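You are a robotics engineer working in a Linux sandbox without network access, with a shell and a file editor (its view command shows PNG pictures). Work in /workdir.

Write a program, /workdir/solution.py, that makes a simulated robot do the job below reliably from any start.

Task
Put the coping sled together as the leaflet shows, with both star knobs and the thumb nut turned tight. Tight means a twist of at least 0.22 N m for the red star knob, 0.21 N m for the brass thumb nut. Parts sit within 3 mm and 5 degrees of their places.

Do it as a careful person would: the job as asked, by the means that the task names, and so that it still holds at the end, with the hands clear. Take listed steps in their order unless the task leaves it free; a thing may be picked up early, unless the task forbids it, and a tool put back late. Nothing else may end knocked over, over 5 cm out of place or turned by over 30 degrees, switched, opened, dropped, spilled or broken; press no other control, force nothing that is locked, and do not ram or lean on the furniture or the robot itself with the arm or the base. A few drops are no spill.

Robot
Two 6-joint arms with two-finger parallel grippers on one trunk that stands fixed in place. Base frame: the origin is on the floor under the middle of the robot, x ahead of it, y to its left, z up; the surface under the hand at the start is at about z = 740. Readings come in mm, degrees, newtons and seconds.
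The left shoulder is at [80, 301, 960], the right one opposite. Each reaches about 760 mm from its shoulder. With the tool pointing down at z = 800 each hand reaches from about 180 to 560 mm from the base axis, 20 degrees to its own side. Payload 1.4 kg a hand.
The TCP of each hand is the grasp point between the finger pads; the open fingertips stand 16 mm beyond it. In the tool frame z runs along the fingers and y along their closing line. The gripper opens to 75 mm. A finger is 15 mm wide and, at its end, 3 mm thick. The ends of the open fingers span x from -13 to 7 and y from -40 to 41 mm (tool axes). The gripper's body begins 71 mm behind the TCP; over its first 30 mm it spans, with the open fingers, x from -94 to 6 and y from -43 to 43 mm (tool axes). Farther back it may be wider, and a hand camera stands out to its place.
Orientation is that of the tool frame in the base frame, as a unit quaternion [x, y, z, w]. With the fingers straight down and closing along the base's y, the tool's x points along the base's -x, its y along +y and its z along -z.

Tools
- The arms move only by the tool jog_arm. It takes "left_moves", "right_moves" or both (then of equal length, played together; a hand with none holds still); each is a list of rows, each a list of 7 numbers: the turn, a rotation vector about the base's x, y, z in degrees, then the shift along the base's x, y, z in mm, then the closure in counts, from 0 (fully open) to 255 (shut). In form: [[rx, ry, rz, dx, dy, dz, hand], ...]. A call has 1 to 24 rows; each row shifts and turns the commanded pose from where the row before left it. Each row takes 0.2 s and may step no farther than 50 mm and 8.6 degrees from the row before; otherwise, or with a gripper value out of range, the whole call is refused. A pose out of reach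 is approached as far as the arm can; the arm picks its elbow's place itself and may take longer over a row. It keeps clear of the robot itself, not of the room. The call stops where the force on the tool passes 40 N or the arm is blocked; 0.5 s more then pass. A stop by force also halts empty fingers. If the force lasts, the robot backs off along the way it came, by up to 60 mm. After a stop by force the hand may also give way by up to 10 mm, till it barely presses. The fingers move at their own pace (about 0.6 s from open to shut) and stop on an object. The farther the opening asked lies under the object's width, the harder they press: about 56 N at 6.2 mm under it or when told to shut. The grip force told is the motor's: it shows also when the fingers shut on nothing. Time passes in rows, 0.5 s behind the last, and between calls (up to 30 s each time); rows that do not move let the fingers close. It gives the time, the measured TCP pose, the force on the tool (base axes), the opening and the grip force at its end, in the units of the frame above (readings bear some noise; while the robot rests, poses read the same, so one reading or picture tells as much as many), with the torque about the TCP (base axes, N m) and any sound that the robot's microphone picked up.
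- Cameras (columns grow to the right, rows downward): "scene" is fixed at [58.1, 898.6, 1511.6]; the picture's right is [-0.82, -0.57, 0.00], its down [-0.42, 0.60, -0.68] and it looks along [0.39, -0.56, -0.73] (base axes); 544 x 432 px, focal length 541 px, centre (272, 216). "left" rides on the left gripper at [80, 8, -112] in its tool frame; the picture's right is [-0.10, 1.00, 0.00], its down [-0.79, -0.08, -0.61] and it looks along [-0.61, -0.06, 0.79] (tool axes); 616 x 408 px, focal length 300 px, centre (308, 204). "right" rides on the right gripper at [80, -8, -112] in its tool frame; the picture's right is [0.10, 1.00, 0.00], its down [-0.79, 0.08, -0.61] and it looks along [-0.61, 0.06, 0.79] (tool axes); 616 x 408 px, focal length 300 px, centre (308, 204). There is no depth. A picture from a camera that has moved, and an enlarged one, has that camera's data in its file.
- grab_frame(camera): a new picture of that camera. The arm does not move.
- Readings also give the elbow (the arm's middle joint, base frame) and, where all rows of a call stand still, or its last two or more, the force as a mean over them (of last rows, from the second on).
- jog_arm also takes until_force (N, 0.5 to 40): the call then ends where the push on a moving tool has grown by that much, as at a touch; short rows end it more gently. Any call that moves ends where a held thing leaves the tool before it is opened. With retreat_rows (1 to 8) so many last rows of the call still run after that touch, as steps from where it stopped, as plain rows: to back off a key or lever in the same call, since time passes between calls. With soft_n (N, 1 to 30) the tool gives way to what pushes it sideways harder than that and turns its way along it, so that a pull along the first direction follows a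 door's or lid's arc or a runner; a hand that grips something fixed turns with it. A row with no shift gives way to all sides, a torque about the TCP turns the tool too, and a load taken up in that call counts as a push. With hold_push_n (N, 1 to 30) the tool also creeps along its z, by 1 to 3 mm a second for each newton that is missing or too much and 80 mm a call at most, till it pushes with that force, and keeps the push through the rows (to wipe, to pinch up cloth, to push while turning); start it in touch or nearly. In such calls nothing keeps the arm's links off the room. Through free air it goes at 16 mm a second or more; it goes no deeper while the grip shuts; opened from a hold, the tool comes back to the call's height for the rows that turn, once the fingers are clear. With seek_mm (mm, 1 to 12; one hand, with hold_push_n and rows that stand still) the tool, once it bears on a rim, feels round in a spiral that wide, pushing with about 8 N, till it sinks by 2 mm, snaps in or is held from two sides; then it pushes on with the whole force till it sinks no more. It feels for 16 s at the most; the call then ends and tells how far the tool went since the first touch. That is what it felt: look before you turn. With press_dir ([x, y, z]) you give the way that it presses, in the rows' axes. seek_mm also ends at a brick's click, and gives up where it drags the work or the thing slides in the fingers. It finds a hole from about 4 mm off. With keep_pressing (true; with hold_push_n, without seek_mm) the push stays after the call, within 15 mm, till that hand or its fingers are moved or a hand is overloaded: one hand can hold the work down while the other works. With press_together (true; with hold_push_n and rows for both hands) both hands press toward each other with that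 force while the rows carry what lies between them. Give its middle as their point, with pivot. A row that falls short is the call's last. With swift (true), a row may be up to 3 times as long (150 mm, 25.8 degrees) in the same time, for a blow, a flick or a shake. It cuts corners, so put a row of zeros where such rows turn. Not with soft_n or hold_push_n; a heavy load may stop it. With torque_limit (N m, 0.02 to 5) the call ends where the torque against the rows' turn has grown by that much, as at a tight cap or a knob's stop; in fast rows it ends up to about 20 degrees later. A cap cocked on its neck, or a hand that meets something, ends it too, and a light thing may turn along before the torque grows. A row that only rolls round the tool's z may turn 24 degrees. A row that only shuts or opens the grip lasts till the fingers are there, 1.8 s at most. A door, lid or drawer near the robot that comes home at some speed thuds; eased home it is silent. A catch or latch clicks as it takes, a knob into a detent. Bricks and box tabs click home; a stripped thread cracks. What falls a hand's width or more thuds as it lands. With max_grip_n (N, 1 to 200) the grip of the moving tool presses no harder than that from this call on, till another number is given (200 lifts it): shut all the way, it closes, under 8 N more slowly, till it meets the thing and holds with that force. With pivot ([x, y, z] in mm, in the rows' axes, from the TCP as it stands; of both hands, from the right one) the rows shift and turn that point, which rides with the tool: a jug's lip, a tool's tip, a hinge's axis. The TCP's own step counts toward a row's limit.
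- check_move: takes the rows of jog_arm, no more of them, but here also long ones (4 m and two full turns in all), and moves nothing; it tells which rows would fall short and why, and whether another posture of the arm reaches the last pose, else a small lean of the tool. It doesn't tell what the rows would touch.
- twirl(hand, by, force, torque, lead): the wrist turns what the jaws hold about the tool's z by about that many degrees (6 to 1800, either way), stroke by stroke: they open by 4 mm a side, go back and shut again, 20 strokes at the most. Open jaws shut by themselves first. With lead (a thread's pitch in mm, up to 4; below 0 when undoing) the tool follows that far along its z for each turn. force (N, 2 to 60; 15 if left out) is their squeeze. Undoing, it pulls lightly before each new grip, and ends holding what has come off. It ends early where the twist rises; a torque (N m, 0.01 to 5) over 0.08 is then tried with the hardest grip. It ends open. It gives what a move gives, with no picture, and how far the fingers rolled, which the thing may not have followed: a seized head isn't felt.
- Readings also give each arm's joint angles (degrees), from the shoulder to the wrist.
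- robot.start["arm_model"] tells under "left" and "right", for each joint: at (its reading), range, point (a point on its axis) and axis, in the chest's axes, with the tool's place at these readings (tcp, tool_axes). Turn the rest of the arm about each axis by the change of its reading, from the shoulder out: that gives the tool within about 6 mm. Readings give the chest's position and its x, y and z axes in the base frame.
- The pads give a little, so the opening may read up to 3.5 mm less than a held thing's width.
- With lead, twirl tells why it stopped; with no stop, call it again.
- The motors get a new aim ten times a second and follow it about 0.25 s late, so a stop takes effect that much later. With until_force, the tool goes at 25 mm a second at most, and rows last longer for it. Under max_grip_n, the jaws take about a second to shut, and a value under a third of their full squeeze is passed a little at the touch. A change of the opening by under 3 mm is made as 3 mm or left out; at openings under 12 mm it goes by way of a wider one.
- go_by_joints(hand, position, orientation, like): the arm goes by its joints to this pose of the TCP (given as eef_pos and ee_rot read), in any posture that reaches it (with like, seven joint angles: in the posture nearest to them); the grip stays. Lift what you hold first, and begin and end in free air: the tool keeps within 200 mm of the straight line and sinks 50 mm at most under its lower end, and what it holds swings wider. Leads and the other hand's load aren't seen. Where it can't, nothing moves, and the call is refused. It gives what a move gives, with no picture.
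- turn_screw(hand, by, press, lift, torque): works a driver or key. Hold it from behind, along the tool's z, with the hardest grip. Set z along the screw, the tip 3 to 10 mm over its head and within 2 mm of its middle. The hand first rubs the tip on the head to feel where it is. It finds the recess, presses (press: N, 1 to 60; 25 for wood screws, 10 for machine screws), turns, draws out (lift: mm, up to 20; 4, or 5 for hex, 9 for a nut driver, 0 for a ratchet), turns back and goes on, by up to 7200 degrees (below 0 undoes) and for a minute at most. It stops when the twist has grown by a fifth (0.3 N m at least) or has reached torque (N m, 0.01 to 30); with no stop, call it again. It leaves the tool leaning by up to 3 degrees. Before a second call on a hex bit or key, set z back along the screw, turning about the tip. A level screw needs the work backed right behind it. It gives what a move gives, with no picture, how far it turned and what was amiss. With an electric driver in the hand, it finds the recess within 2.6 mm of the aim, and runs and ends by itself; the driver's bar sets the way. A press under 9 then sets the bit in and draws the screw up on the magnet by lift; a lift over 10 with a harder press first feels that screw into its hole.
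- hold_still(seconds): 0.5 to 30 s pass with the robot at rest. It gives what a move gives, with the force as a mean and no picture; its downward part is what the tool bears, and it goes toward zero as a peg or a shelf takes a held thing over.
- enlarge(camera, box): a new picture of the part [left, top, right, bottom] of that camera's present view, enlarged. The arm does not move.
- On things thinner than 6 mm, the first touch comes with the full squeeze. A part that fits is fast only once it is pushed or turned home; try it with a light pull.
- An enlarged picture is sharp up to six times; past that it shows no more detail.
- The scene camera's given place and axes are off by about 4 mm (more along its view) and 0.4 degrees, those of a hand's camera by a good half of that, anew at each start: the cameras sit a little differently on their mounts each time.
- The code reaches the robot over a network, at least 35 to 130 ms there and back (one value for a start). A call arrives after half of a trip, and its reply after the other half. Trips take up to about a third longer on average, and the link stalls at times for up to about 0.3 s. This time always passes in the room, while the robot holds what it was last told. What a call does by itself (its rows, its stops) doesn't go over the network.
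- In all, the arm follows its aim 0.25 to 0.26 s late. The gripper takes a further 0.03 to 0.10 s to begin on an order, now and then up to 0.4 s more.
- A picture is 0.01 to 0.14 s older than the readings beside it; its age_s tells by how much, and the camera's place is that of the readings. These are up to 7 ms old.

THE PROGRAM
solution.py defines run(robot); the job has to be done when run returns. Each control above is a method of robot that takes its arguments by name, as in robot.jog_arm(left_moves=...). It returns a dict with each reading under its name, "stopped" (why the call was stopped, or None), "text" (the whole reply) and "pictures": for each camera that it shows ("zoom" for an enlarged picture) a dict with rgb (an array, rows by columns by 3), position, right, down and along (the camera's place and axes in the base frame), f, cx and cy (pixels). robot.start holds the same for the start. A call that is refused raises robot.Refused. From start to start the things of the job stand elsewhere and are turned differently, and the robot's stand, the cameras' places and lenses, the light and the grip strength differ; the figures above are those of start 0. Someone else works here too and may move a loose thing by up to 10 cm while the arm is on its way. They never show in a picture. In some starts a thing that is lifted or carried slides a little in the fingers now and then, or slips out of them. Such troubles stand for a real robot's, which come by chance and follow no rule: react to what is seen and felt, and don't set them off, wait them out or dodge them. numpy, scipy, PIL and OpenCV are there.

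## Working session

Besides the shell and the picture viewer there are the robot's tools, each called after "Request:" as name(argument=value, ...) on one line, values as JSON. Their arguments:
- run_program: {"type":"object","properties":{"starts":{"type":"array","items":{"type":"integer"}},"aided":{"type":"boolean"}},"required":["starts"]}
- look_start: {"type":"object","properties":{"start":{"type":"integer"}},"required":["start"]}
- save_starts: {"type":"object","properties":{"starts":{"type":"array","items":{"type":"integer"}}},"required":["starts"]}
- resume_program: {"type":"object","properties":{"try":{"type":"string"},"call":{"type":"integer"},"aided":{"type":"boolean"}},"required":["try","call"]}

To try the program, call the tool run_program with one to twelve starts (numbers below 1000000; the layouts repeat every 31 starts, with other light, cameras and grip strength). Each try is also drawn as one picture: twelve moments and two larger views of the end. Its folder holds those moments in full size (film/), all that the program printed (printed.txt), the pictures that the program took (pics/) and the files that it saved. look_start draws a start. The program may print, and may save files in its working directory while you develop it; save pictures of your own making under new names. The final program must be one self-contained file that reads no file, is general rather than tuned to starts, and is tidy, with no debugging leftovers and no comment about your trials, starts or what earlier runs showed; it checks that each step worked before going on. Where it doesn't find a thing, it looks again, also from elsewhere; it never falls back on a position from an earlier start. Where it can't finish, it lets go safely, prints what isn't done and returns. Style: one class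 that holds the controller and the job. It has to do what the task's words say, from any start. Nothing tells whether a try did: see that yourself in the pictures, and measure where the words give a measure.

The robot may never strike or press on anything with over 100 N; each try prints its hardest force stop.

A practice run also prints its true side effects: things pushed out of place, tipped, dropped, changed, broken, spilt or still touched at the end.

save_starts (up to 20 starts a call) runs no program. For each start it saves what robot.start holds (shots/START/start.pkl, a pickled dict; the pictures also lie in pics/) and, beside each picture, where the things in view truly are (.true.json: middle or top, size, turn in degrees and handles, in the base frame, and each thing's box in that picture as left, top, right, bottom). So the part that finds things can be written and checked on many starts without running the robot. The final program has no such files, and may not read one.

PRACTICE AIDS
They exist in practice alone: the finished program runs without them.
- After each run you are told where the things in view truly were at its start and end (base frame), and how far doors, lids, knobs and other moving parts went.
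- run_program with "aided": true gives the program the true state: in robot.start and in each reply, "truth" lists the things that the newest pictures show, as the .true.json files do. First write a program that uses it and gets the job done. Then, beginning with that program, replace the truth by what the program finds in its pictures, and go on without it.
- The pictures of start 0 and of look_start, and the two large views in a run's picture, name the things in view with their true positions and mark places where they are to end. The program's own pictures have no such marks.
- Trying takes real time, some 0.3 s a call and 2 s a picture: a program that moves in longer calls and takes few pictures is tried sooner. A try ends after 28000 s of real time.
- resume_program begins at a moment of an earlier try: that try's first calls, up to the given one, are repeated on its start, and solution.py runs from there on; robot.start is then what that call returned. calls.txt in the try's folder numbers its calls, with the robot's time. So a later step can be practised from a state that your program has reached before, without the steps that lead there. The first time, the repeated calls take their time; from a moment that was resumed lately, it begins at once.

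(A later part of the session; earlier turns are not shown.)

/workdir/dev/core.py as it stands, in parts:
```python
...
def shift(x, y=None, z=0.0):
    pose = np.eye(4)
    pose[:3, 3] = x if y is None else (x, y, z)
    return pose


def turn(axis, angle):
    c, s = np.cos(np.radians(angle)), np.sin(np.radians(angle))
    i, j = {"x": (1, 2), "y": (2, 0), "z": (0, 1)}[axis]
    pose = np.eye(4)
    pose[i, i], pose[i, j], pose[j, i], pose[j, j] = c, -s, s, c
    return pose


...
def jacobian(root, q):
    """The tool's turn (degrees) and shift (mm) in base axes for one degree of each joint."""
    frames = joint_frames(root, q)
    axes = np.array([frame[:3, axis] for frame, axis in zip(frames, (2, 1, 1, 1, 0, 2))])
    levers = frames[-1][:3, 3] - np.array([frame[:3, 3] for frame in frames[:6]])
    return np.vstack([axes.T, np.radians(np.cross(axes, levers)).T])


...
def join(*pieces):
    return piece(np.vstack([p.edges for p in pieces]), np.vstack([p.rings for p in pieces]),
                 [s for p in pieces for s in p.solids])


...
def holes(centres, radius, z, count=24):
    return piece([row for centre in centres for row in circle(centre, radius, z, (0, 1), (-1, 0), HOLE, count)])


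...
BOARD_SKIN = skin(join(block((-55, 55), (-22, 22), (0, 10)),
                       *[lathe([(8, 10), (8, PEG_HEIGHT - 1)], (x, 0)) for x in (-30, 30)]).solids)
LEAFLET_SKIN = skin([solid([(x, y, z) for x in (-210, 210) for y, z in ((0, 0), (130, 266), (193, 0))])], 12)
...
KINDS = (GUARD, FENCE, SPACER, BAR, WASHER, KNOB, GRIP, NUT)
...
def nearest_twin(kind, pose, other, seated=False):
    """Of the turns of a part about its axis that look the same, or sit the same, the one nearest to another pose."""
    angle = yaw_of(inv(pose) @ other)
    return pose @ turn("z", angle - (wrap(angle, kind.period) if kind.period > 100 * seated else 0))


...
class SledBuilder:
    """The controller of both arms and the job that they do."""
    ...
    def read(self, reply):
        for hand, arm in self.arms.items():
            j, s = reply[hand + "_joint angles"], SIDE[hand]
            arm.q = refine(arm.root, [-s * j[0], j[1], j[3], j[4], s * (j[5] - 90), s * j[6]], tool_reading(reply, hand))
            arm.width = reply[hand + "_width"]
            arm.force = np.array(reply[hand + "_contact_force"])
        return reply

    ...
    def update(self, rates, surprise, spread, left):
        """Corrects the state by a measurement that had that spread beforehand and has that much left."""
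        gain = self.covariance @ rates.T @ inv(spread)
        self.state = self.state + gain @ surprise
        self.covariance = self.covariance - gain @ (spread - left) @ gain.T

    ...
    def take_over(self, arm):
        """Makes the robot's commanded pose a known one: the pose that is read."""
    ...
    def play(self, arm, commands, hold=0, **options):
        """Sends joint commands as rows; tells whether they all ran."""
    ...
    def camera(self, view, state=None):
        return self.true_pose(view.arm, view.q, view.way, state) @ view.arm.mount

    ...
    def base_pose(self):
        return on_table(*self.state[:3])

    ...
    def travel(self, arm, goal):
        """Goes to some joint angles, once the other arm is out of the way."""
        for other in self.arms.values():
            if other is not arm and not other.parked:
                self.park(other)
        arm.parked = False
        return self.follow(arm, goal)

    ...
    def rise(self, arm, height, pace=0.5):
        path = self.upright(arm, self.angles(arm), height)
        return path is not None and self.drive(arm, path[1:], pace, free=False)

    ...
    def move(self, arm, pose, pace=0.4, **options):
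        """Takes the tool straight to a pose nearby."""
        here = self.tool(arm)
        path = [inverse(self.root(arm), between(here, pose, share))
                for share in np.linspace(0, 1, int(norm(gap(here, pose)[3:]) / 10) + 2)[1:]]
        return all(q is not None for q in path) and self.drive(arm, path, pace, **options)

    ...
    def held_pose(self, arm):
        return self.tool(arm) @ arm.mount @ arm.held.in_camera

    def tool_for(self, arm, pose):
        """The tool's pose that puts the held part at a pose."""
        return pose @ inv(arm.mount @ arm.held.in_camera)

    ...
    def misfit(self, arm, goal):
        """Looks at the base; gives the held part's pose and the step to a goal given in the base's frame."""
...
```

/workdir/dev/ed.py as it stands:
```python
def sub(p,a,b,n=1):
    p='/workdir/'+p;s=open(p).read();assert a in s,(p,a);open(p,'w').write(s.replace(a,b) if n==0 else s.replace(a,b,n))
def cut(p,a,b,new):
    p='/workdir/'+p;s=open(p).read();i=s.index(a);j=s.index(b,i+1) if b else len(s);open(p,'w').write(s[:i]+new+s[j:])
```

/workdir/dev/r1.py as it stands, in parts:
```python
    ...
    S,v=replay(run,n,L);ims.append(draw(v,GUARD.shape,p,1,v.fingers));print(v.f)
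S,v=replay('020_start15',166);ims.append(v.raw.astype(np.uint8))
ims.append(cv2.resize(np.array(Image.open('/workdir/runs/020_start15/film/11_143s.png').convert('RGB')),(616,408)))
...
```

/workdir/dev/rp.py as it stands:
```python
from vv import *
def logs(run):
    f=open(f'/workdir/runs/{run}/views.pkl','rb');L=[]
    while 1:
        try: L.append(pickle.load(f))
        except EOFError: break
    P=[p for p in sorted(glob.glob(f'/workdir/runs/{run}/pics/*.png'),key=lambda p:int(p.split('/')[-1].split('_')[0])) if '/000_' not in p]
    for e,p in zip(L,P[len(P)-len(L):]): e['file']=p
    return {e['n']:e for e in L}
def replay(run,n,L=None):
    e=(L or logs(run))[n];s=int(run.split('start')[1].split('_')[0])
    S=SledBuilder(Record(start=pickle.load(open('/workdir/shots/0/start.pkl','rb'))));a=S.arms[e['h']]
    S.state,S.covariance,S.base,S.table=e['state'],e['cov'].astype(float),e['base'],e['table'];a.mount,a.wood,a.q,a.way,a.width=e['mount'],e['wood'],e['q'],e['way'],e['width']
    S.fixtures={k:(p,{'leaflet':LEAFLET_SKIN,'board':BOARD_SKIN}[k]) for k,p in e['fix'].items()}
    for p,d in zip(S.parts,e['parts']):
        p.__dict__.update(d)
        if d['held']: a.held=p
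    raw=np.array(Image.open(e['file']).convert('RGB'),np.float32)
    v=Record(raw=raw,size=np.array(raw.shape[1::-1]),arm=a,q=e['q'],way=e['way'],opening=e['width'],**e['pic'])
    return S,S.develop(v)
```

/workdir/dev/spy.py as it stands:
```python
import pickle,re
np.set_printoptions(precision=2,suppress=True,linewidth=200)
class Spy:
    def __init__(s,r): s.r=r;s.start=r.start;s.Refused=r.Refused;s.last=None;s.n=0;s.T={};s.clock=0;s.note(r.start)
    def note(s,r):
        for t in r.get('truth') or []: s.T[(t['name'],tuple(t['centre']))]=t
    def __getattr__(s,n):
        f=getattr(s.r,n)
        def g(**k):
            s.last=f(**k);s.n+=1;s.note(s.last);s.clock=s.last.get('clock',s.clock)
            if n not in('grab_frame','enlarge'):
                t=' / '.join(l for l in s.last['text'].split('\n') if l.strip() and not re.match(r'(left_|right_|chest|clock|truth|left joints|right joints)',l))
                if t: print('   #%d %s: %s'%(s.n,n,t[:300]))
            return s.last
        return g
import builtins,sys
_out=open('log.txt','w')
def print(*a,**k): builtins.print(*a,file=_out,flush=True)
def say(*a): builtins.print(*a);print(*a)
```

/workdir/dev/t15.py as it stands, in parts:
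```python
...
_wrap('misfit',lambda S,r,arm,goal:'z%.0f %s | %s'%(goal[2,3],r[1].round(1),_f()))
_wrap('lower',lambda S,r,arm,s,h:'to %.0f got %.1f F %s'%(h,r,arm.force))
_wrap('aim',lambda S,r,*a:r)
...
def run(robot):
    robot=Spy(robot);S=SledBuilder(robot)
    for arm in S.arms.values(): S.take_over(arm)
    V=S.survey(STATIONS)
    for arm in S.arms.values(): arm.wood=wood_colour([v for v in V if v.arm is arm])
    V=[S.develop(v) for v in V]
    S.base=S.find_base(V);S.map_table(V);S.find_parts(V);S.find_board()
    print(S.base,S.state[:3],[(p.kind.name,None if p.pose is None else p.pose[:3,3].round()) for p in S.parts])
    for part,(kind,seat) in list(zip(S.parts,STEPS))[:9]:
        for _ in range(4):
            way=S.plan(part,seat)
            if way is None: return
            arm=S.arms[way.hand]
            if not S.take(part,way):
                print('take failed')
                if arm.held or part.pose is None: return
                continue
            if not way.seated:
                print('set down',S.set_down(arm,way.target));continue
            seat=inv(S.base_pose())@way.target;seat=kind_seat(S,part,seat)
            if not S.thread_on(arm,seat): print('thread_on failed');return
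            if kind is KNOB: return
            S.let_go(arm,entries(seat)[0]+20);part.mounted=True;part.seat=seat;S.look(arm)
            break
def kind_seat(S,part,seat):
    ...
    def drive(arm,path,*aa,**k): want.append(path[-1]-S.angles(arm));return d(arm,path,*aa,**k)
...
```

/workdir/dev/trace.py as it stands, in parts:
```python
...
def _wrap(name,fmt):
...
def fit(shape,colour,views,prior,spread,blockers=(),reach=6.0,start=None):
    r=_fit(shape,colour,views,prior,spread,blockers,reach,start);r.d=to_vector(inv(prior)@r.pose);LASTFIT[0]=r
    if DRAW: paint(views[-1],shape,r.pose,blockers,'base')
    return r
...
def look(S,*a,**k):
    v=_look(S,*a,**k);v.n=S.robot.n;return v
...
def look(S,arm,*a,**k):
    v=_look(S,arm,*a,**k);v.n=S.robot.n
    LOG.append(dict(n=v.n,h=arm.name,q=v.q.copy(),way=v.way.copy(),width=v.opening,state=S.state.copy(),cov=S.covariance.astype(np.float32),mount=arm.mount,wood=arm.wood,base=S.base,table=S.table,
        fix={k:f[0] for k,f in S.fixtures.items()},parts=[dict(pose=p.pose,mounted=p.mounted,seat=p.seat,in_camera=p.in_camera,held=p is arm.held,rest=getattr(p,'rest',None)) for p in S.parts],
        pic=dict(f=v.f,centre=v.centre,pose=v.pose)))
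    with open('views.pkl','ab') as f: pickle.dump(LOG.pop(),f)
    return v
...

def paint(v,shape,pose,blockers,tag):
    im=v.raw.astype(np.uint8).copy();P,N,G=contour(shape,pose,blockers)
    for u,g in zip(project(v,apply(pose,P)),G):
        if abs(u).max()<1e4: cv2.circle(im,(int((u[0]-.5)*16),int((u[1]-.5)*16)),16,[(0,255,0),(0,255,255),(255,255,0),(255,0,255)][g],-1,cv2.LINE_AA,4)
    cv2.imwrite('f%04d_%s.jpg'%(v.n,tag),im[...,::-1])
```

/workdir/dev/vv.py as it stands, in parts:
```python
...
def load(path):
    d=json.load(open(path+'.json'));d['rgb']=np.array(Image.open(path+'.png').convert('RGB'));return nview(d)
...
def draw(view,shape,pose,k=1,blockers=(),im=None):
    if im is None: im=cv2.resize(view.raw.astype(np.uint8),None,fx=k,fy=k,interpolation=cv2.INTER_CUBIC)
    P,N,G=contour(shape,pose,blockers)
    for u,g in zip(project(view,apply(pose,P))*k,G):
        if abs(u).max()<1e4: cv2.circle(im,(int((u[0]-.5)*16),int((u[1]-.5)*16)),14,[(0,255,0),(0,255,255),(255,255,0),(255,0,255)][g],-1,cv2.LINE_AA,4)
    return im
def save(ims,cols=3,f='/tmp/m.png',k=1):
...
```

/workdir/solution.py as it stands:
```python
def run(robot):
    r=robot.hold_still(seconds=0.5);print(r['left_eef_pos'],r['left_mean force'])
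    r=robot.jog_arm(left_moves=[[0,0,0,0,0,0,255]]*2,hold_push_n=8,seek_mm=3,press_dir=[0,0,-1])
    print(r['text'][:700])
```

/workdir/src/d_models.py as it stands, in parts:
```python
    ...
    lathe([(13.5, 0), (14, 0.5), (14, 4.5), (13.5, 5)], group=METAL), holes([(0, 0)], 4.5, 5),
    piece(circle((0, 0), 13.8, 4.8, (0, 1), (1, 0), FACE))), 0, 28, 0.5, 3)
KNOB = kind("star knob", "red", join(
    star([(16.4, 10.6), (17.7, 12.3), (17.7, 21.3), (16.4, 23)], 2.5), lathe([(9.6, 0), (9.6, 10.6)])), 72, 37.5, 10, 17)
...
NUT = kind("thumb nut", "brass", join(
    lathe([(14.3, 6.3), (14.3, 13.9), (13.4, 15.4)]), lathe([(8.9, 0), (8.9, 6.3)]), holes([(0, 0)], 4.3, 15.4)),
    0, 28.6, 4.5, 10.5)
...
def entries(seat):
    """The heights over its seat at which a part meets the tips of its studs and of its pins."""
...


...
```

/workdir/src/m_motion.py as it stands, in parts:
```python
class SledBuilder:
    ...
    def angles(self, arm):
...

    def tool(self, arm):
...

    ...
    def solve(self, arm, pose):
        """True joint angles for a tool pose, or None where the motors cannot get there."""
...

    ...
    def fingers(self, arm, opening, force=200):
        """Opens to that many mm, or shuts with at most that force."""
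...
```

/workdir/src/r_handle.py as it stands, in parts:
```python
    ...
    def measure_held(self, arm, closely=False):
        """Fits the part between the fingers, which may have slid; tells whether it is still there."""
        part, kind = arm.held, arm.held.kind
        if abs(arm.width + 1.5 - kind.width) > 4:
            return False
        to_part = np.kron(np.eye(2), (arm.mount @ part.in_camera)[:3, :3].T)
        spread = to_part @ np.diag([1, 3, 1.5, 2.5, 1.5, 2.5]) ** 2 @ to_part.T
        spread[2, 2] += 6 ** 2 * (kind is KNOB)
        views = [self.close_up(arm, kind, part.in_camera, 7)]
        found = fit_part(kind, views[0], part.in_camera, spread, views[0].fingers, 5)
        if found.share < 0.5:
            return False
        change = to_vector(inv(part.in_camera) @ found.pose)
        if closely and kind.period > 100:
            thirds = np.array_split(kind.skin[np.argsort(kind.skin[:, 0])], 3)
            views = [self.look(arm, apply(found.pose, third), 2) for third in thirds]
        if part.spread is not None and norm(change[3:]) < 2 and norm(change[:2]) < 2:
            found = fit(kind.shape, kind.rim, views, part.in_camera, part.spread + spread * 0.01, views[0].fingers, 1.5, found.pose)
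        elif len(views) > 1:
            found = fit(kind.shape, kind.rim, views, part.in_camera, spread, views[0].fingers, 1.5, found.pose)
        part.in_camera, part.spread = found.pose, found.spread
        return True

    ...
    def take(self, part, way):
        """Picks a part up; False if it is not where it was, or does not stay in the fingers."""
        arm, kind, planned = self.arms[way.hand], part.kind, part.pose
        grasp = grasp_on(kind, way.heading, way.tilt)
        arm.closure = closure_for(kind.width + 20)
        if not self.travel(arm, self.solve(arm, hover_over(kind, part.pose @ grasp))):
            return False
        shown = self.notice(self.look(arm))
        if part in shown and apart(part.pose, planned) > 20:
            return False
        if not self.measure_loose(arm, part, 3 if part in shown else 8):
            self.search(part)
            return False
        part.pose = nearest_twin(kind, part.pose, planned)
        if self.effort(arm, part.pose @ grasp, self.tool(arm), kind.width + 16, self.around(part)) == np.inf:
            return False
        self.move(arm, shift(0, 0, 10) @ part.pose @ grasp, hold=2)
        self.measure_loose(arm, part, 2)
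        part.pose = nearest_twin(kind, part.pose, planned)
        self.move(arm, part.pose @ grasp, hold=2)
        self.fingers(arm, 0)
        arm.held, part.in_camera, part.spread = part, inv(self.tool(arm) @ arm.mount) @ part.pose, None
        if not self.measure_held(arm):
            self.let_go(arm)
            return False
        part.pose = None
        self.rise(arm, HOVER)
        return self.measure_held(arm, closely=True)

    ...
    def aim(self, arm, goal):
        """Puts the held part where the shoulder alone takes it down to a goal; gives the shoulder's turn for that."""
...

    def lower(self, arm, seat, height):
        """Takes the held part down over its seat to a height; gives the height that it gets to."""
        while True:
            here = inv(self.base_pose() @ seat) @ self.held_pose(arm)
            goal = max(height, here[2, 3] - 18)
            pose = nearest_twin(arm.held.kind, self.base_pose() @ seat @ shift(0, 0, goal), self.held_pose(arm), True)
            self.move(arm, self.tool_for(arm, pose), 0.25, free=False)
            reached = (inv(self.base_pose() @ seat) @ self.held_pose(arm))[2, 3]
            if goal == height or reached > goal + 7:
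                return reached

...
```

```bash
cd /workdir && cat > dev/ck.py <<'E'
import pickle,io,zlib,base64
def _shared():
    d={k.name:k for k in KINDS};d.update(board=BOARD_SKIN,leaflet=LEAFLET_SKIN);return d
def dump_ck(S):
    ids={id(v):k for k,v in _shared().items()}
    class P(pickle.Pickler):
        def persistent_id(s,o):
            if id(o) in ids: return ids[id(o)]
            if o is Record: return 'Record'
            if isinstance(o,np.ndarray) and o.ndim==3 and o.shape[0]>100: return 'none'
    f=io.BytesIO();P(f).dump({k:v for k,v in S.__dict__.items() if k!='robot' and not callable(v)});return zlib.compress(f.getvalue())
def load_ck(robot,b):
    sh=dict(_shared(),Record=Record,none=None)
    class U(pickle.Unpickler):
        def persistent_load(s,k): return sh[k]
    S=SledBuilder.__new__(SledBuilder);S.__dict__.update(U(io.BytesIO(zlib.decompress(b))).load());S.robot=robot;return S
def save_ck(S,tag=''):
    with open('ck.pkl','ab') as f: pickle.dump((S.robot.n,tag,dump_ck(S)),f)
def resumed(robot):
    robot=Spy(robot);robot.n=CKN;return load_ck(robot,base64.b64decode(CK))
E
cat > dev/build.py <<'E'
import sys,glob,pickle,base64
parts=[open(f).read() for f in sorted(glob.glob('/workdir/src/[a-z]_*.py'))]
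s=''.join(parts)
open('/workdir/dev/core.py','w').write(s)
for f in sys.argv[1:]:
    if ':' in f:
        run,n=f.split(':');h=open(f'/workdir/runs/{run}/ck.pkl','rb');b=None
        while 1:
            try: e=pickle.load(h)
            except EOFError: break
            if e[0]==int(n): b=e[2]
        s+='\n\nCKN=%s\nCK=%r\n'%(n,base64.b64encode(b))
    else: s+='\n\n'+open(f).read()
open('/workdir/solution.py','w').write(s)
E
cat > /tmp/e.py <<'E'
from rp import *
exec(open('/workdir/dev/ck.py').read())
S,v=replay('020_start15',167);S.arms['right'].parked=True;S.arms['left'].closure=255
pickle.dump((167,'',dump_ck(S)),open('/workdir/runs/020_start15/ck.pkl','wb'))
E
PYTHONPATH=dev python3 /tmp/e.py; tail -5 runs/020_start15/calls.txt
cat > dev/t17.py <<'E'
def run(robot):
    S=resumed(robot);robot=S.robot;a=S.arms['left'];S.read(robot.hold_still(seconds=.5));S.take_over(a)
    seat=shift(0,-12,12)@turn('z',90);log=[]
    def rec(tag,look=True):
        r=robot.last;J=jacobian(a.root,a.q);w=np.r_[r['left_torque'],r['left_contact_force']]
        tau=J[:3].T@w[:3]+np.degrees(J[3:]).T@w[3:]/1000
        log.append((a.command-a.q,tau));m=''
        if look:
            h,s=S.misfit(a,seat);m=None if s is None else s.round(1)
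        print(tag,'lag',a.command-a.q,'tau',tau,'F',w[3:],m)
    S.play(a,[],2);rec('start')
    S.rise(a,6,.2);rec('up')
    c=a.q.copy()+a.friction[:,0]
    for j,amp in ((3,3),(4,3),(3,5),(4,5),(5,3)):
        for sg in (1,-1):
            S.play(a,[c+np.eye(6)[j]*amp*sg],2);rec('j%d %d'%(j,amp*sg))
    L=np.array([l[0] for l in log]);T=np.array([l[1] for l in log])
    say('kp Nm/deg',[round(np.polyfit(L[:,j],T[:,j],1)[0],3) for j in range(6)])
E
python3 dev/build.py dev/spy.py dev/ck.py dev/trace.py 020_start15:167 dev/t17.py
```

```text
163 139.5 s jog_arm
164 141.1 s jog_arm
165 142.6 s jog_arm
166 142.7 s grab_frame
167 142.7 s enlargeTraceback (most recent call last):
  File "/tmp/e.py", line 1, in <module>
    from rp import *
  File "/workdir/dev/rp.py", line 1, in <module>
    from vv import *
  File "/workdir/dev/vv.py", line 3, in <module>
    exec(''.join(open(f).read() for f in sorted(glob.glob('/workdir/src/[a-z]_*.py'))))
    ~~~~^^^^^^^^^^^^^^^^^^^^^^^^^^^^^^^^^^^^^^^^^^^^^^^^^^^^^^^^^^^^^^^^^^^^^^^^^^^^^^^
  File "<string>", line 7, in <module>
ModuleNotFoundError: No module named 'cv2'
Traceback (most recent call last):
  File "/workdir/dev/build.py", line 7, in <module>
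    run,n=f.split(':');h=open(f'/workdir/runs/{run}/ck.pkl','rb');b=None
                         ~~~~^^^^^^^^^^^^^^^^^^^^^^^^^^^^^^^^^^^^
FileNotFoundError: [Errno 2] No such file or directory: '/workdir/runs/020_start15/ck.pkl'
```

Request:
resume_program(try="020_start15", call=167)

```text
start 15: the program ran to its end; ended at 161 s after 2 calls; force stops 0; side effects: cs fence1 is still touched; picture: runs/022_start15/film.png
truly, at the start (base frame, mm): green sled base middle [456.0, 262.0, 787.0], turned -81.0 degrees; cherry fence block middle [302.0, 207.0, 749.0], turned 24.0 degrees; black spacer middle [334.0, -30.0, 747.0], turned 47.0 degrees; thick steel washer middle [535.0, 62.0, 759.0], turned -86.0 degrees; cherry fence block middle [350.0, 485.0, 749.0], turned 111.0 degrees; black spacer middle [462.0, 95.0, 747.0], turned -161.0 degrees; thick steel washer middle [539.0, 2.0, 759.0], turned -86.0 degrees; blue clamp bar middle [373.0, 625.0, 745.0], turned 72.0 degrees; walnut grip middle [272.0, 109.0, 775.0], turned -17.0 degrees; orange chip guard middle [537.0, 514.0, 761.0], turned -9.0 degrees; red star knob middle [463.0, 31.0, 752.0], turned -53.0 degrees; red star knob middle [689.0, -65.0, 752.0], turned -67.0 degrees; brass thumb nut middle [461.0, -60.0, 748.0], turned 143.0 degrees; leaflet middle [683.0, 224.0, 873.0], turned -89.0 degrees; peg board middle [537.0, 32.0, 751.0], turned -86.0 degrees
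truly, at the end (base frame, mm): green sled base middle [456.0, 262.0, 787.0], turned -81.0 degrees; cherry fence block middle [430.0, 354.0, 761.0], turned 99.0 degrees; black spacer middle [334.0, -30.0, 747.0], turned 47.0 degrees; thick steel washer middle [535.0, 62.0, 759.0], turned -86.0 degrees; cherry fence block middle [445.0, 260.0, 802.0], turned 100.0 degrees; black spacer middle [462.0, 95.0, 747.0], turned -161.0 degrees; thick steel washer middle [539.0, 2.0, 759.0], turned -86.0 degrees; blue clamp bar middle [373.0, 625.0, 745.0], turned 72.0 degrees; walnut grip middle [272.0, 109.0, 775.0], turned -17.0 degrees; orange chip guard middle [517.0, 271.0, 773.0], turned -81.0 degrees; red star knob middle [463.0, 31.0, 752.0], turned -53.0 degrees; red star knob middle [689.0, -65.0, 752.0], turned -67.0 degrees; brass thumb nut middle [461.0, -60.0, 748.0], turned 143.0 degrees; leaflet middle [683.0, 224.0, 873.0], turned -89.0 degrees; peg board middle [537.0, 32.0, 751.0], turned -86.0 degrees; red rosette middle [215.0, -710.0, 753.0], turned 180.0 degrees
[443.6, 260.4, 813.1] [-1.84, 0.17, 14.33]
clock: 160.6
left_eef_pos: [443.8, 260.8, 813.4]
left_ee_rot: [-0.074, 0.988, 0.012, 0.136]
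left_contact_force: [-2.8, -1.2, 11.5]
left_mean force: [-2.8, 0.07, 11.24]
left_torque: [0.03, 0.03, 0.1]
left_width: 24.9
left_gripper_force: 54.8
left_joint angles: [6.0, 29.4, 0.0, 106.2, 29.1, 94.1, 14.0]
left_elbow: [209.0, 283.9, 1190.2]
right_eef_pos: [247.1, -490.0, 975.8]
right_ee_rot: [0.334, 0.942, -0.024, 0.018]
right_contact_force: [-0.7, 0.8, -0.2]
right_mean force: [-0.83, 1.15, -0.02]
right_torque: [0.1, 0.0, -0.04]
right_width: 75.0
right_gripper_force: 0.0
right_joint angles: [-43.6, 5.5, 0.0, 99.4, 72.0, 91.7, -4.6]
right_elbow: [93.0, -330.9, 1223.1]
left joints allow a turn about
```

```bash
cd /workdir && grep -v "^\[" runs/022*/log.txt | cut -c1-230
```

```text
grep: runs/022*/log.txt: No such file or directory
```

```bash
cd /workdir && echo $PYTHONPATH; cat > dev/py <<'E'
#!/bin/bash
cd /workdir; PYTHONPATH=/workdir/dev:$PYTHONPATH python3 "$@"
E
chmod +x dev/py; dev/py /tmp/e.py && python3 dev/build.py dev/spy.py dev/ck.py dev/trace.py 020_start15:167 dev/t17.py && echo ok
```

```text
ok
```

Request:
resume_program(try="020_start15", call=167)

```text
start 15: the program ran to its end; ended at 161 s after 38 calls; force stops 0; side effects: cs fence1 is still touched; picture: runs/023_start15/film.png
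truly, at the start (base frame, mm): green sled base middle [456.0, 262.0, 787.0], turned -81.0 degrees; cherry fence block middle [302.0, 207.0, 749.0], turned 24.0 degrees; black spacer middle [334.0, -30.0, 747.0], turned 47.0 degrees; thick steel washer middle [535.0, 62.0, 759.0], turned -86.0 degrees; cherry fence block middle [350.0, 485.0, 749.0], turned 111.0 degrees; black spacer middle [462.0, 95.0, 747.0], turned -161.0 degrees; thick steel washer middle [539.0, 2.0, 759.0], turned -86.0 degrees; blue clamp bar middle [373.0, 625.0, 745.0], turned 72.0 degrees; walnut grip middle [272.0, 109.0, 775.0], turned -17.0 degrees; orange chip guard middle [537.0, 514.0, 761.0], turned -9.0 degrees; red star knob middle [463.0, 31.0, 752.0], turned -53.0 degrees; red star knob middle [689.0, -65.0, 752.0], turned -67.0 degrees; brass thumb nut middle [461.0, -60.0, 748.0], turned 143.0 degrees; leaflet middle [683.0, 224.0, 873.0], turned -89.0 degrees; peg board middle [537.0, 32.0, 751.0], turned -86.0 degrees
truly, at the end (base frame, mm): green sled base middle [455.0, 262.0, 787.0], turned -81.0 degrees; cherry fence block middle [429.0, 354.0, 761.0], turned 99.0 degrees; black spacer middle [334.0, -30.0, 747.0], turned 47.0 degrees; thick steel washer middle [535.0, 62.0, 759.0], turned -86.0 degrees; cherry fence block middle [444.0, 261.0, 806.0], turned 97.0 degrees; black spacer middle [462.0, 95.0, 747.0], turned -161.0 degrees; thick steel washer middle [539.0, 2.0, 759.0], turned -86.0 degrees; blue clamp bar middle [373.0, 625.0, 745.0], turned 72.0 degrees; walnut grip middle [272.0, 109.0, 775.0], turned -17.0 degrees; orange chip guard middle [516.0, 271.0, 773.0], turned -81.0 degrees; red star knob middle [463.0, 31.0, 752.0], turned -53.0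 degrees; red star knob middle [689.0, -65.0, 752.0], turned -67.0 degrees; brass thumb nut middle [461.0, -60.0, 748.0], turned 143.0 degrees; leaflet middle [683.0, 224.0, 873.0], turned -89.0 degrees; peg board middle [537.0, 32.0, 751.0], turned -86.0 degrees; red rosette middle [215.0, -710.0, 753.0], turned 180.0 degrees
kp Nm/deg [np.float64(-1.158), np.float64(-0.797), np.float64(-0.547), np.float64(-0.074), np.float64(-0.105), np.float64(-0.101)]
```

```bash
cd /workdir && grep -v "^\[" runs/023*/log.txt | cut -c1-230
```

```text
start lag [ 0.02  0.25  0.06 -0.27  0.15  0.07] tau [-0.08 -0.63 -0.24  0.06 -0.   -0.01] F [-0.7 -0.1  1.8] [  0.2   0.1   0.2  -1.1   0.6 -42.3]
up lag [ 0.03 -1.89 -1.39  1.55  0.04 -0.  ] tau [-0.15  1.42  0.82 -0.08 -0.08  0.06] F [ 0.2 -0.5 -4.3] [  0.2  -0.1   0.2   0.7   0.4 -45.8]
j3 3 lag [ 0.09 -0.08 -0.02  2.79 -0.05 -0.03] tau [-0.08  0.16 -0.17 -0.3  -0.06 -0.01] F [ 0.8 -0.2 -1.1] [  0.1  -0.1   0.2   0.5   0.4 -46.1]
j3 -3 lag [ 0.01 -0.03 -0.07 -2.53 -0.04  0.01] tau [-0.03 -0.09 -0.19 -0.05 -0.01  0.02] F [ 0.6 -0.2  0.3] [  0.2   0.3   0.1  -1.    0.5 -46.3]
j4 3 lag [-0.04 -0.1  -0.05  0.29  2.29  0.  ] tau [-0.53 -0.06  0.11  0.1  -0.31 -0.01] F [-0.7 -1.1  0.3] [ -0.3   0.2   0.   -0.9  -0.9 -46.3]
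j4 -3 lag [-0.06 -0.02 -0.11  0.28 -2.55  0.02] tau [ 0.22  0.16 -0.03 -0.15  0.18  0.05] F [ 0.4  0.3 -0.8] [  0.3   0.2   0.1  -0.6   0.5 -46.2]
j3 5 lag [ 0.02 -0.1  -0.07  4.48  0.18 -0.  ] tau [ 0.24  0.75  0.67  0.11  0.06 -0.05] F [-0.7  0.8 -2.1] [  0.4  -0.2   0.1   0.3   0.9 -46.2]
j3 -5 lag [-0.1  -0.06 -0.03 -4.6   0.16  0.03] tau [ 0.01  0.31  1.09  0.83 -0.02 -0.01] F [-3.   0.3  0.6] [  0.3   0.2   0.1  -1.    0.6 -46.3]
j4 5 lag [ 0.21 -0.08  0.02  0.1   3.43 -0.04] tau [-0.68 -0.14 -0.31 -0.18 -0.4   0.02] F [ 0.6 -1.6  0.1] [ -1.1   0.2   0.1  -0.8  -0.9 -46.3]
j4 -5 lag [-0.29 -0.07 -0.08  0.22 -3.66  0.  ] tau [ 0.65  0.3   0.14 -0.09  0.39  0.01] F [ 0.2  1.4 -1.1] [  1.2  -0.1  -0.1  -0.6   0.5 -46.2]
j5 3 lag [-0.3  -0.05 -0.05  0.13  0.47  1.14] tau [ 0.08 -0.31 -0.75 -0.47  0.03 -0.11] F [2.  0.3 0.1] [  1.1   0.1  -2.   -1.    0.6 -46.2]
j5 -3 lag [-0.23 -0.1  -0.01  0.15  0.62 -1.29] tau [-0.23 -0.05 -0.34 -0.2  -0.08  0.14] F [ 1.1 -1.  -0.1] [  0.5  -0.1   1.5  -0.3  -0.8 -46.3]
kp Nm/deg [np.float64(-1.158), np.float64(-0.797), np.float64(-0.547), np.float64(-0.074), np.float64(-0.105), np.float64(-0.101)]
```

```bash
cd /workdir && cat > dev/t17.py <<'E'
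def run(robot):
    S=resumed(robot);robot=S.robot;a=S.arms['left'];S.read(robot.hold_still(seconds=.5));S.take_over(a)
    seat=shift(0,-12,12)@turn('z',90);E=np.eye(6)
    def z(): return (inv(S.base_pose()@seat)@S.held_pose(a))[2,3]
    def to(h,dx=0,dy=0,pace=.25):
        pose=nearest_twin(a.held.kind,shift(dx,dy,0)@S.base_pose()@seat@shift(0,0,h),S.held_pose(a),True);S.move(a,S.tool_for(a,pose),pace,free=False)
    for trial in range(12):
        ang=np.radians(trial*30*5);dx,dy=6*np.cos(ang),6*np.sin(ang)
        to(48);to(47,dx,dy);to(33,dx,dy);z0=z();out=[]
        if z0>39:
            c=a.command.copy()
            for j,amp in ((3,4),(3,-4),(4,3),(4,-3),(3,8),(3,-8),(4,6),(4,-6)):
                S.play(a,[c+E[j]*amp],1);out.append((j,amp,round(z(),1)))
                if z()<39: break
            S.play(a,[c],1)
        say(trial,'off %.0f %.0f'%(dx,dy),'z %.1f'%z0,str(out).replace('np.float64',''))
    for h in (25,15,5,-3): to(h,6,0);say(h,round(z(),1))
E
python3 dev/build.py dev/spy.py dev/ck.py dev/trace.py 020_start15:167 dev/t17.py && echo ok
```

```text
ok
```

Request:
resume_program(try="020_start15", call=167)

```text
start 15: the program ran to its end; ended at 213 s after 55 calls; force stops 0; side effects: cs fence1 is still touched; picture: runs/024_start15/film.png
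truly, at the start (base frame, mm): green sled base middle [456.0, 262.0, 787.0], turned -81.0 degrees; cherry fence block middle [302.0, 207.0, 749.0], turned 24.0 degrees; black spacer middle [334.0, -30.0, 747.0], turned 47.0 degrees; thick steel washer middle [535.0, 62.0, 759.0], turned -86.0 degrees; cherry fence block middle [350.0, 485.0, 749.0], turned 111.0 degrees; black spacer middle [462.0, 95.0, 747.0], turned -161.0 degrees; thick steel washer middle [539.0, 2.0, 759.0], turned -86.0 degrees; blue clamp bar middle [373.0, 625.0, 745.0], turned 72.0 degrees; walnut grip middle [272.0, 109.0, 775.0], turned -17.0 degrees; orange chip guard middle [537.0, 514.0, 761.0], turned -9.0 degrees; red star knob middle [463.0, 31.0, 752.0], turned -53.0 degrees; red star knob middle [689.0, -65.0, 752.0], turned -67.0 degrees; brass thumb nut middle [461.0, -60.0, 748.0], turned 143.0 degrees; leaflet middle [683.0, 224.0, 873.0], turned -89.0 degrees; peg board middle [537.0, 32.0, 751.0], turned -86.0 degrees
truly, at the end (base frame, mm): green sled base middle [456.0, 262.0, 787.0], turned -81.0 degrees; cherry fence block middle [430.0, 353.0, 761.0], turned 99.0 degrees; black spacer middle [334.0, -30.0, 747.0], turned 47.0 degrees; thick steel washer middle [535.0, 62.0, 759.0], turned -86.0 degrees; cherry fence block middle [444.0, 260.0, 762.0], turned 99.0 degrees; black spacer middle [462.0, 95.0, 747.0], turned -161.0 degrees; thick steel washer middle [539.0, 2.0, 759.0], turned -86.0 degrees; blue clamp bar middle [373.0, 625.0, 745.0], turned 72.0 degrees; walnut grip middle [272.0, 109.0, 775.0], turned -17.0 degrees; orange chip guard middle [517.0, 271.0, 773.0], turned -81.0 degrees; red star knob middle [463.0, 31.0, 752.0], turned -53.0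 degrees; red star knob middle [689.0, -65.0, 752.0], turned -67.0 degrees; brass thumb nut middle [461.0, -60.0, 748.0], turned 143.0 degrees; leaflet middle [683.0, 224.0, 873.0], turned -89.0 degrees; peg board middle [537.0, 32.0, 751.0], turned -86.0 degrees; red rosette middle [215.0, -710.0, 753.0], turned 180.0 degrees
0 off 6 0 z 29.5 []
1 off -5 3 z 32.4 []
2 off 3 -5 z 41.8 [(3, 4, (28.5))]
3 off 0 6 z 31.0 []
4 off -3 -5 z 32.9 []
5 off 5 3 z 41.7 [(3, 4, (41.6)), (3, -4, (41.6)), (4, 3, (41.6)), (4, -3, (29.0))]
6 off -6 0 z 32.9 []
7 off 5 -3 z 28.5 []
8 off -3 5 z 31.6 []
9 off 0 -6 z 41.7 [(3, 4, (30.3))]
10 off 3 5 z 31.9 []
11 off -5 -3 z 41.8 [(3, 4, (41.6)), (3, -4, (41.6)), (4, 3, (37.4))]
25 20.9
15 11.7
5 2.2
-3 1.3
```

```bash
cd /workdir && cat > /tmp/e.py <<'E'
from rp import *
ims=[]
for run,ns in (('020_start15',(42,46,48,49,50,86)),):
    L=logs(run)
    print(list(L)[14:40])
    for n in ns:
        if n not in L: continue
        S,v=replay(run,n,L);p=S.parts[0];pose=p.in_camera if v.arm.held is p else inv(S.camera(v))@p.pose
        ims.append(draw(v,GUARD.shape,pose,1,v.fingers))
save(ims,2)
E
dev/py /tmp/e.py
```

```text
[34, 36, 39, 40, 42, 45, 47, 48, 49, 50, 52, 53, 54, 56, 57, 59, 60, 62, 63, 65, 66, 68, 69, 71, 72, 74]
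```

View /tmp/m.png

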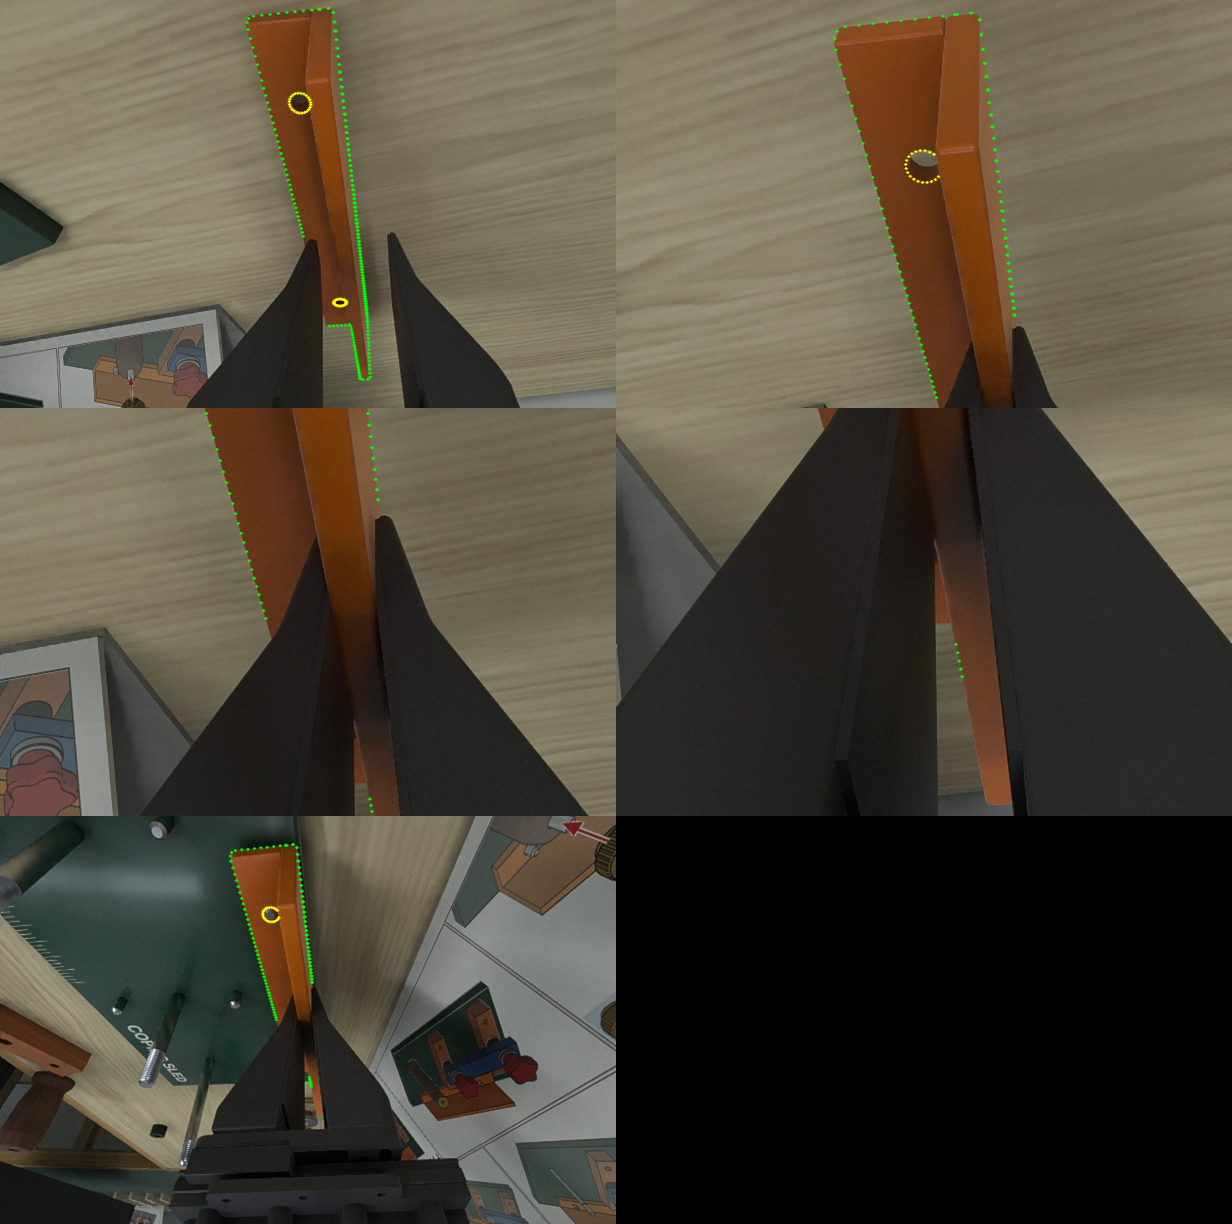

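```bash
cd /workdir && cat > /tmp/e.py <<'E'
from ed import *
cut('src/r_handle.py','    def lower(self',None,'''    def height_over(self, arm, seat):
        return (inv(self.base_pose() @ seat) @ self.held_pose(arm))[2, 3]

    def wiggle(self, arm, size=1.0):
        """Rocks the wrist while the hand presses down, which frees a part that has caught."""
        rest, swings = arm.command, np.diag([0, 0, 0, 4, 3, 4])[3:] * size
        self.play(arm, [rest + sign * swing for swing in swings for sign in (1, 1, -1, -1)] + [rest], hold=2)
        arm.way[3:] = 0

    def lower(self, arm, seat):
        """Takes the held part down its studs and pins; tells whether it gets to its seat."""
        kind, stalls = arm.held.kind, 0
        floor = max(-kind.tips, 0)
        while stalls < 4:
            goal = max(self.height_over(arm, seat) - 16, floor - 4)
            pose = nearest_twin(kind, self.base_pose() @ seat @ shift(0, 0, goal), self.held_pose(arm), True)
            self.move(arm, self.tool_for(arm, pose), 0.25, free=False)
            if self.height_over(arm, seat) > goal + 8:
                self.wiggle(arm, 1 + stalls / 3)
                stalls += 1
            if self.height_over(arm, seat) < floor + 4 and goal < floor:
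                return True
        return False

    def enter(self, arm, seat):
        """Sets the held part on the tips of its studs or pins; tells whether they have found its holes."""
        part, entry = arm.held, shift(0, 0, entries(seat)[0]) @ seat
        angle = self.aim(arm, shift(0, 0, -0.7) @ entry)
        if angle is None:
            return False
        self.drive(arm, [self.angles(arm) + (0, angle + 0.3, 0, 0, 0, 0)], 0.15, hold=0, free=False)
        self.move(arm, shift(0, 0, -7 - self.height_over(arm, entry)) @ self.tool(arm), 0.15, free=False)
        for wiggled in (False, True):
            here, step = self.misfit(arm, entry)
            if here is None:
                return False
            if step[5] > 2.5:
                return norm(step[3:5]) < 5
            if not wiggled:
                self.wiggle(arm, 0.7)
        ray = here[:3, 3] - (self.tool(arm) @ arm.mount)[:3, 3]
        part.in_camera[:3, 3] *= 1 + np.clip(step[5], -4, 4) / ray[2]
        return False

    def thread_on(self, arm, seat):
        """Puts the held part over its studs and pins and takes it down to its seat."""
        entry = shift(0, 0, entries(seat)[0]) @ seat
        start = self.tool_for(arm, self.base_pose() @ shift(0, 0, 22) @ entry)
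        if not self.travel(arm, self.solve(arm, start)) or not self.measure_held(arm):
            return False
        self.misfit(arm, seat)
        self.move(arm, self.tool_for(arm, self.base_pose() @ shift(0, 0, 7) @ entry), hold=2)
        if arm.held.kind in (KNOB, NUT):
            return True
        for _ in range(5):
            if self.enter(arm, seat):
                seated = self.lower(arm, seat)
                self.misfit(arm, seat)
                return seated
            self.rise(arm, 7 - self.height_over(arm, entry), 0.2)
        return False
''')
sub('src/r_handle.py','''        self.move(arm, part.pose @ grasp, hold=2)
        self.fingers(arm, 0)
        arm.held, part.in_camera, part.spread = part, inv(self.tool(arm) @ arm.mount) @ part.pose, None
''','''        self.move(arm, part.pose @ grasp, hold=2)
        self.fingers(arm, 0)
        arm.held, part.in_camera = part, inv(self.tool(arm) @ arm.mount) @ part.pose
        part.spread = np.diag([1, 0.4, 2, 1.5, 1.5, 0.6]) ** 2
''')
sub('src/r_handle.py','''        if part.spread is not None and norm(change[3:]) < 2 and norm(change[:2]) < 2:
            found = fit(kind.shape, kind.rim, views, part.in_camera, part.spread + spread * 0.01, views[0].fingers, 1.5, found.pose)
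        elif len(views) > 1:
            found = fit(kind.shape, kind.rim, views, part.in_camera, spread, views[0].fingers, 1.5, found.pose)
''','''        if norm(change[[3, 5]]) < 2.5 and norm(change[:2]) < 2:
            spread = part.spread + spread * 0.01
        found = fit(kind.shape, kind.rim, views, part.in_camera, spread, views[0].fingers, 1.5, found.pose)
''')
sub('src/d_models.py','0, 28, 0.5, 3)','0, 28, -2, 2.5)')
sub('dev/trace.py',"""_wrap('lower',lambda S,r,arm,s,h:'to %.0f got %.1f F %s'%(h,r,arm.force))""","""_wrap('lower',lambda S,r,arm,s:'%s %.1f'%(r,S.height_over(arm,s)))
_wrap('enter',lambda S,r,*a:r)
_wrap('wiggle',lambda S,r,*a:'')""")
sub('dev/trace.py',"def paint(v","def paint(v")
sub('dev/t15.py',"        for _ in range(4):\n","        for _ in range(4):\n            save_ck(S,'step')\n")
sub('dev/t15.py',"if kind is KNOB: return","if kind is KNOB: save_ck(S,'knob');say('knob',robot.n);return")
sub('dev/t15.py',"S.look(arm)\n","S.look(arm);say(kind.name,'done',robot.n)\n")
E
dev/py /tmp/e.py; python3 dev/build.py dev/spy.py dev/ck.py dev/trace.py dev/t15.py && echo ok
```

```text
okTraceback (most recent call last):
  File "/tmp/e.py", line 81, in <module>
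    sub('dev/trace.py',"""_wrap('lower',lambda S,r,arm,s,h:'to %.0f got %.1f F %s'%(h,r,arm.force))""","""_wrap('lower',lambda S,r,arm,s:'%s %.1f'%(r,S.height_over(arm,s)))
    ~~~^^^^^^^^^^^^^^^^^^^^^^^^^^^^^^^^^^^^^^^^^^^^^^^^^^^^^^^^^^^^^^^^^^^^^^^^^^^^^^^^^^^^^^^^^^^^^^^^^^^^^^^^^^^^^^^^^^^^^^^^^^^^^^^^^^^^^^^^^^^^^^^^^^^^^^^^^^^^^^^^^^^^^
    _wrap('enter',lambda S,r,*a:r)
    ^^^^^^^^^^^^^^^^^^^^^^^^^^^^^^
    _wrap('wiggle',lambda S,r,*a:'')""")
    ^^^^^^^^^^^^^^^^^^^^^^^^^^^^^^^^^^^^
  File "/workdir/dev/ed.py", line 2, in sub
    p='/workdir/'+p;s=open(p).read();assert a in s,(p,a);open(p,'w').write(s.replace(a,b) if n==0 else s.replace(a,b,n))
                                            ^^^^^^
AssertionError: ('/workdir/dev/trace.py', "_wrap('lower',lambda S,r,arm,s,h:'to %.0f got %.1f F %s'%(h,r,arm.force))")
```

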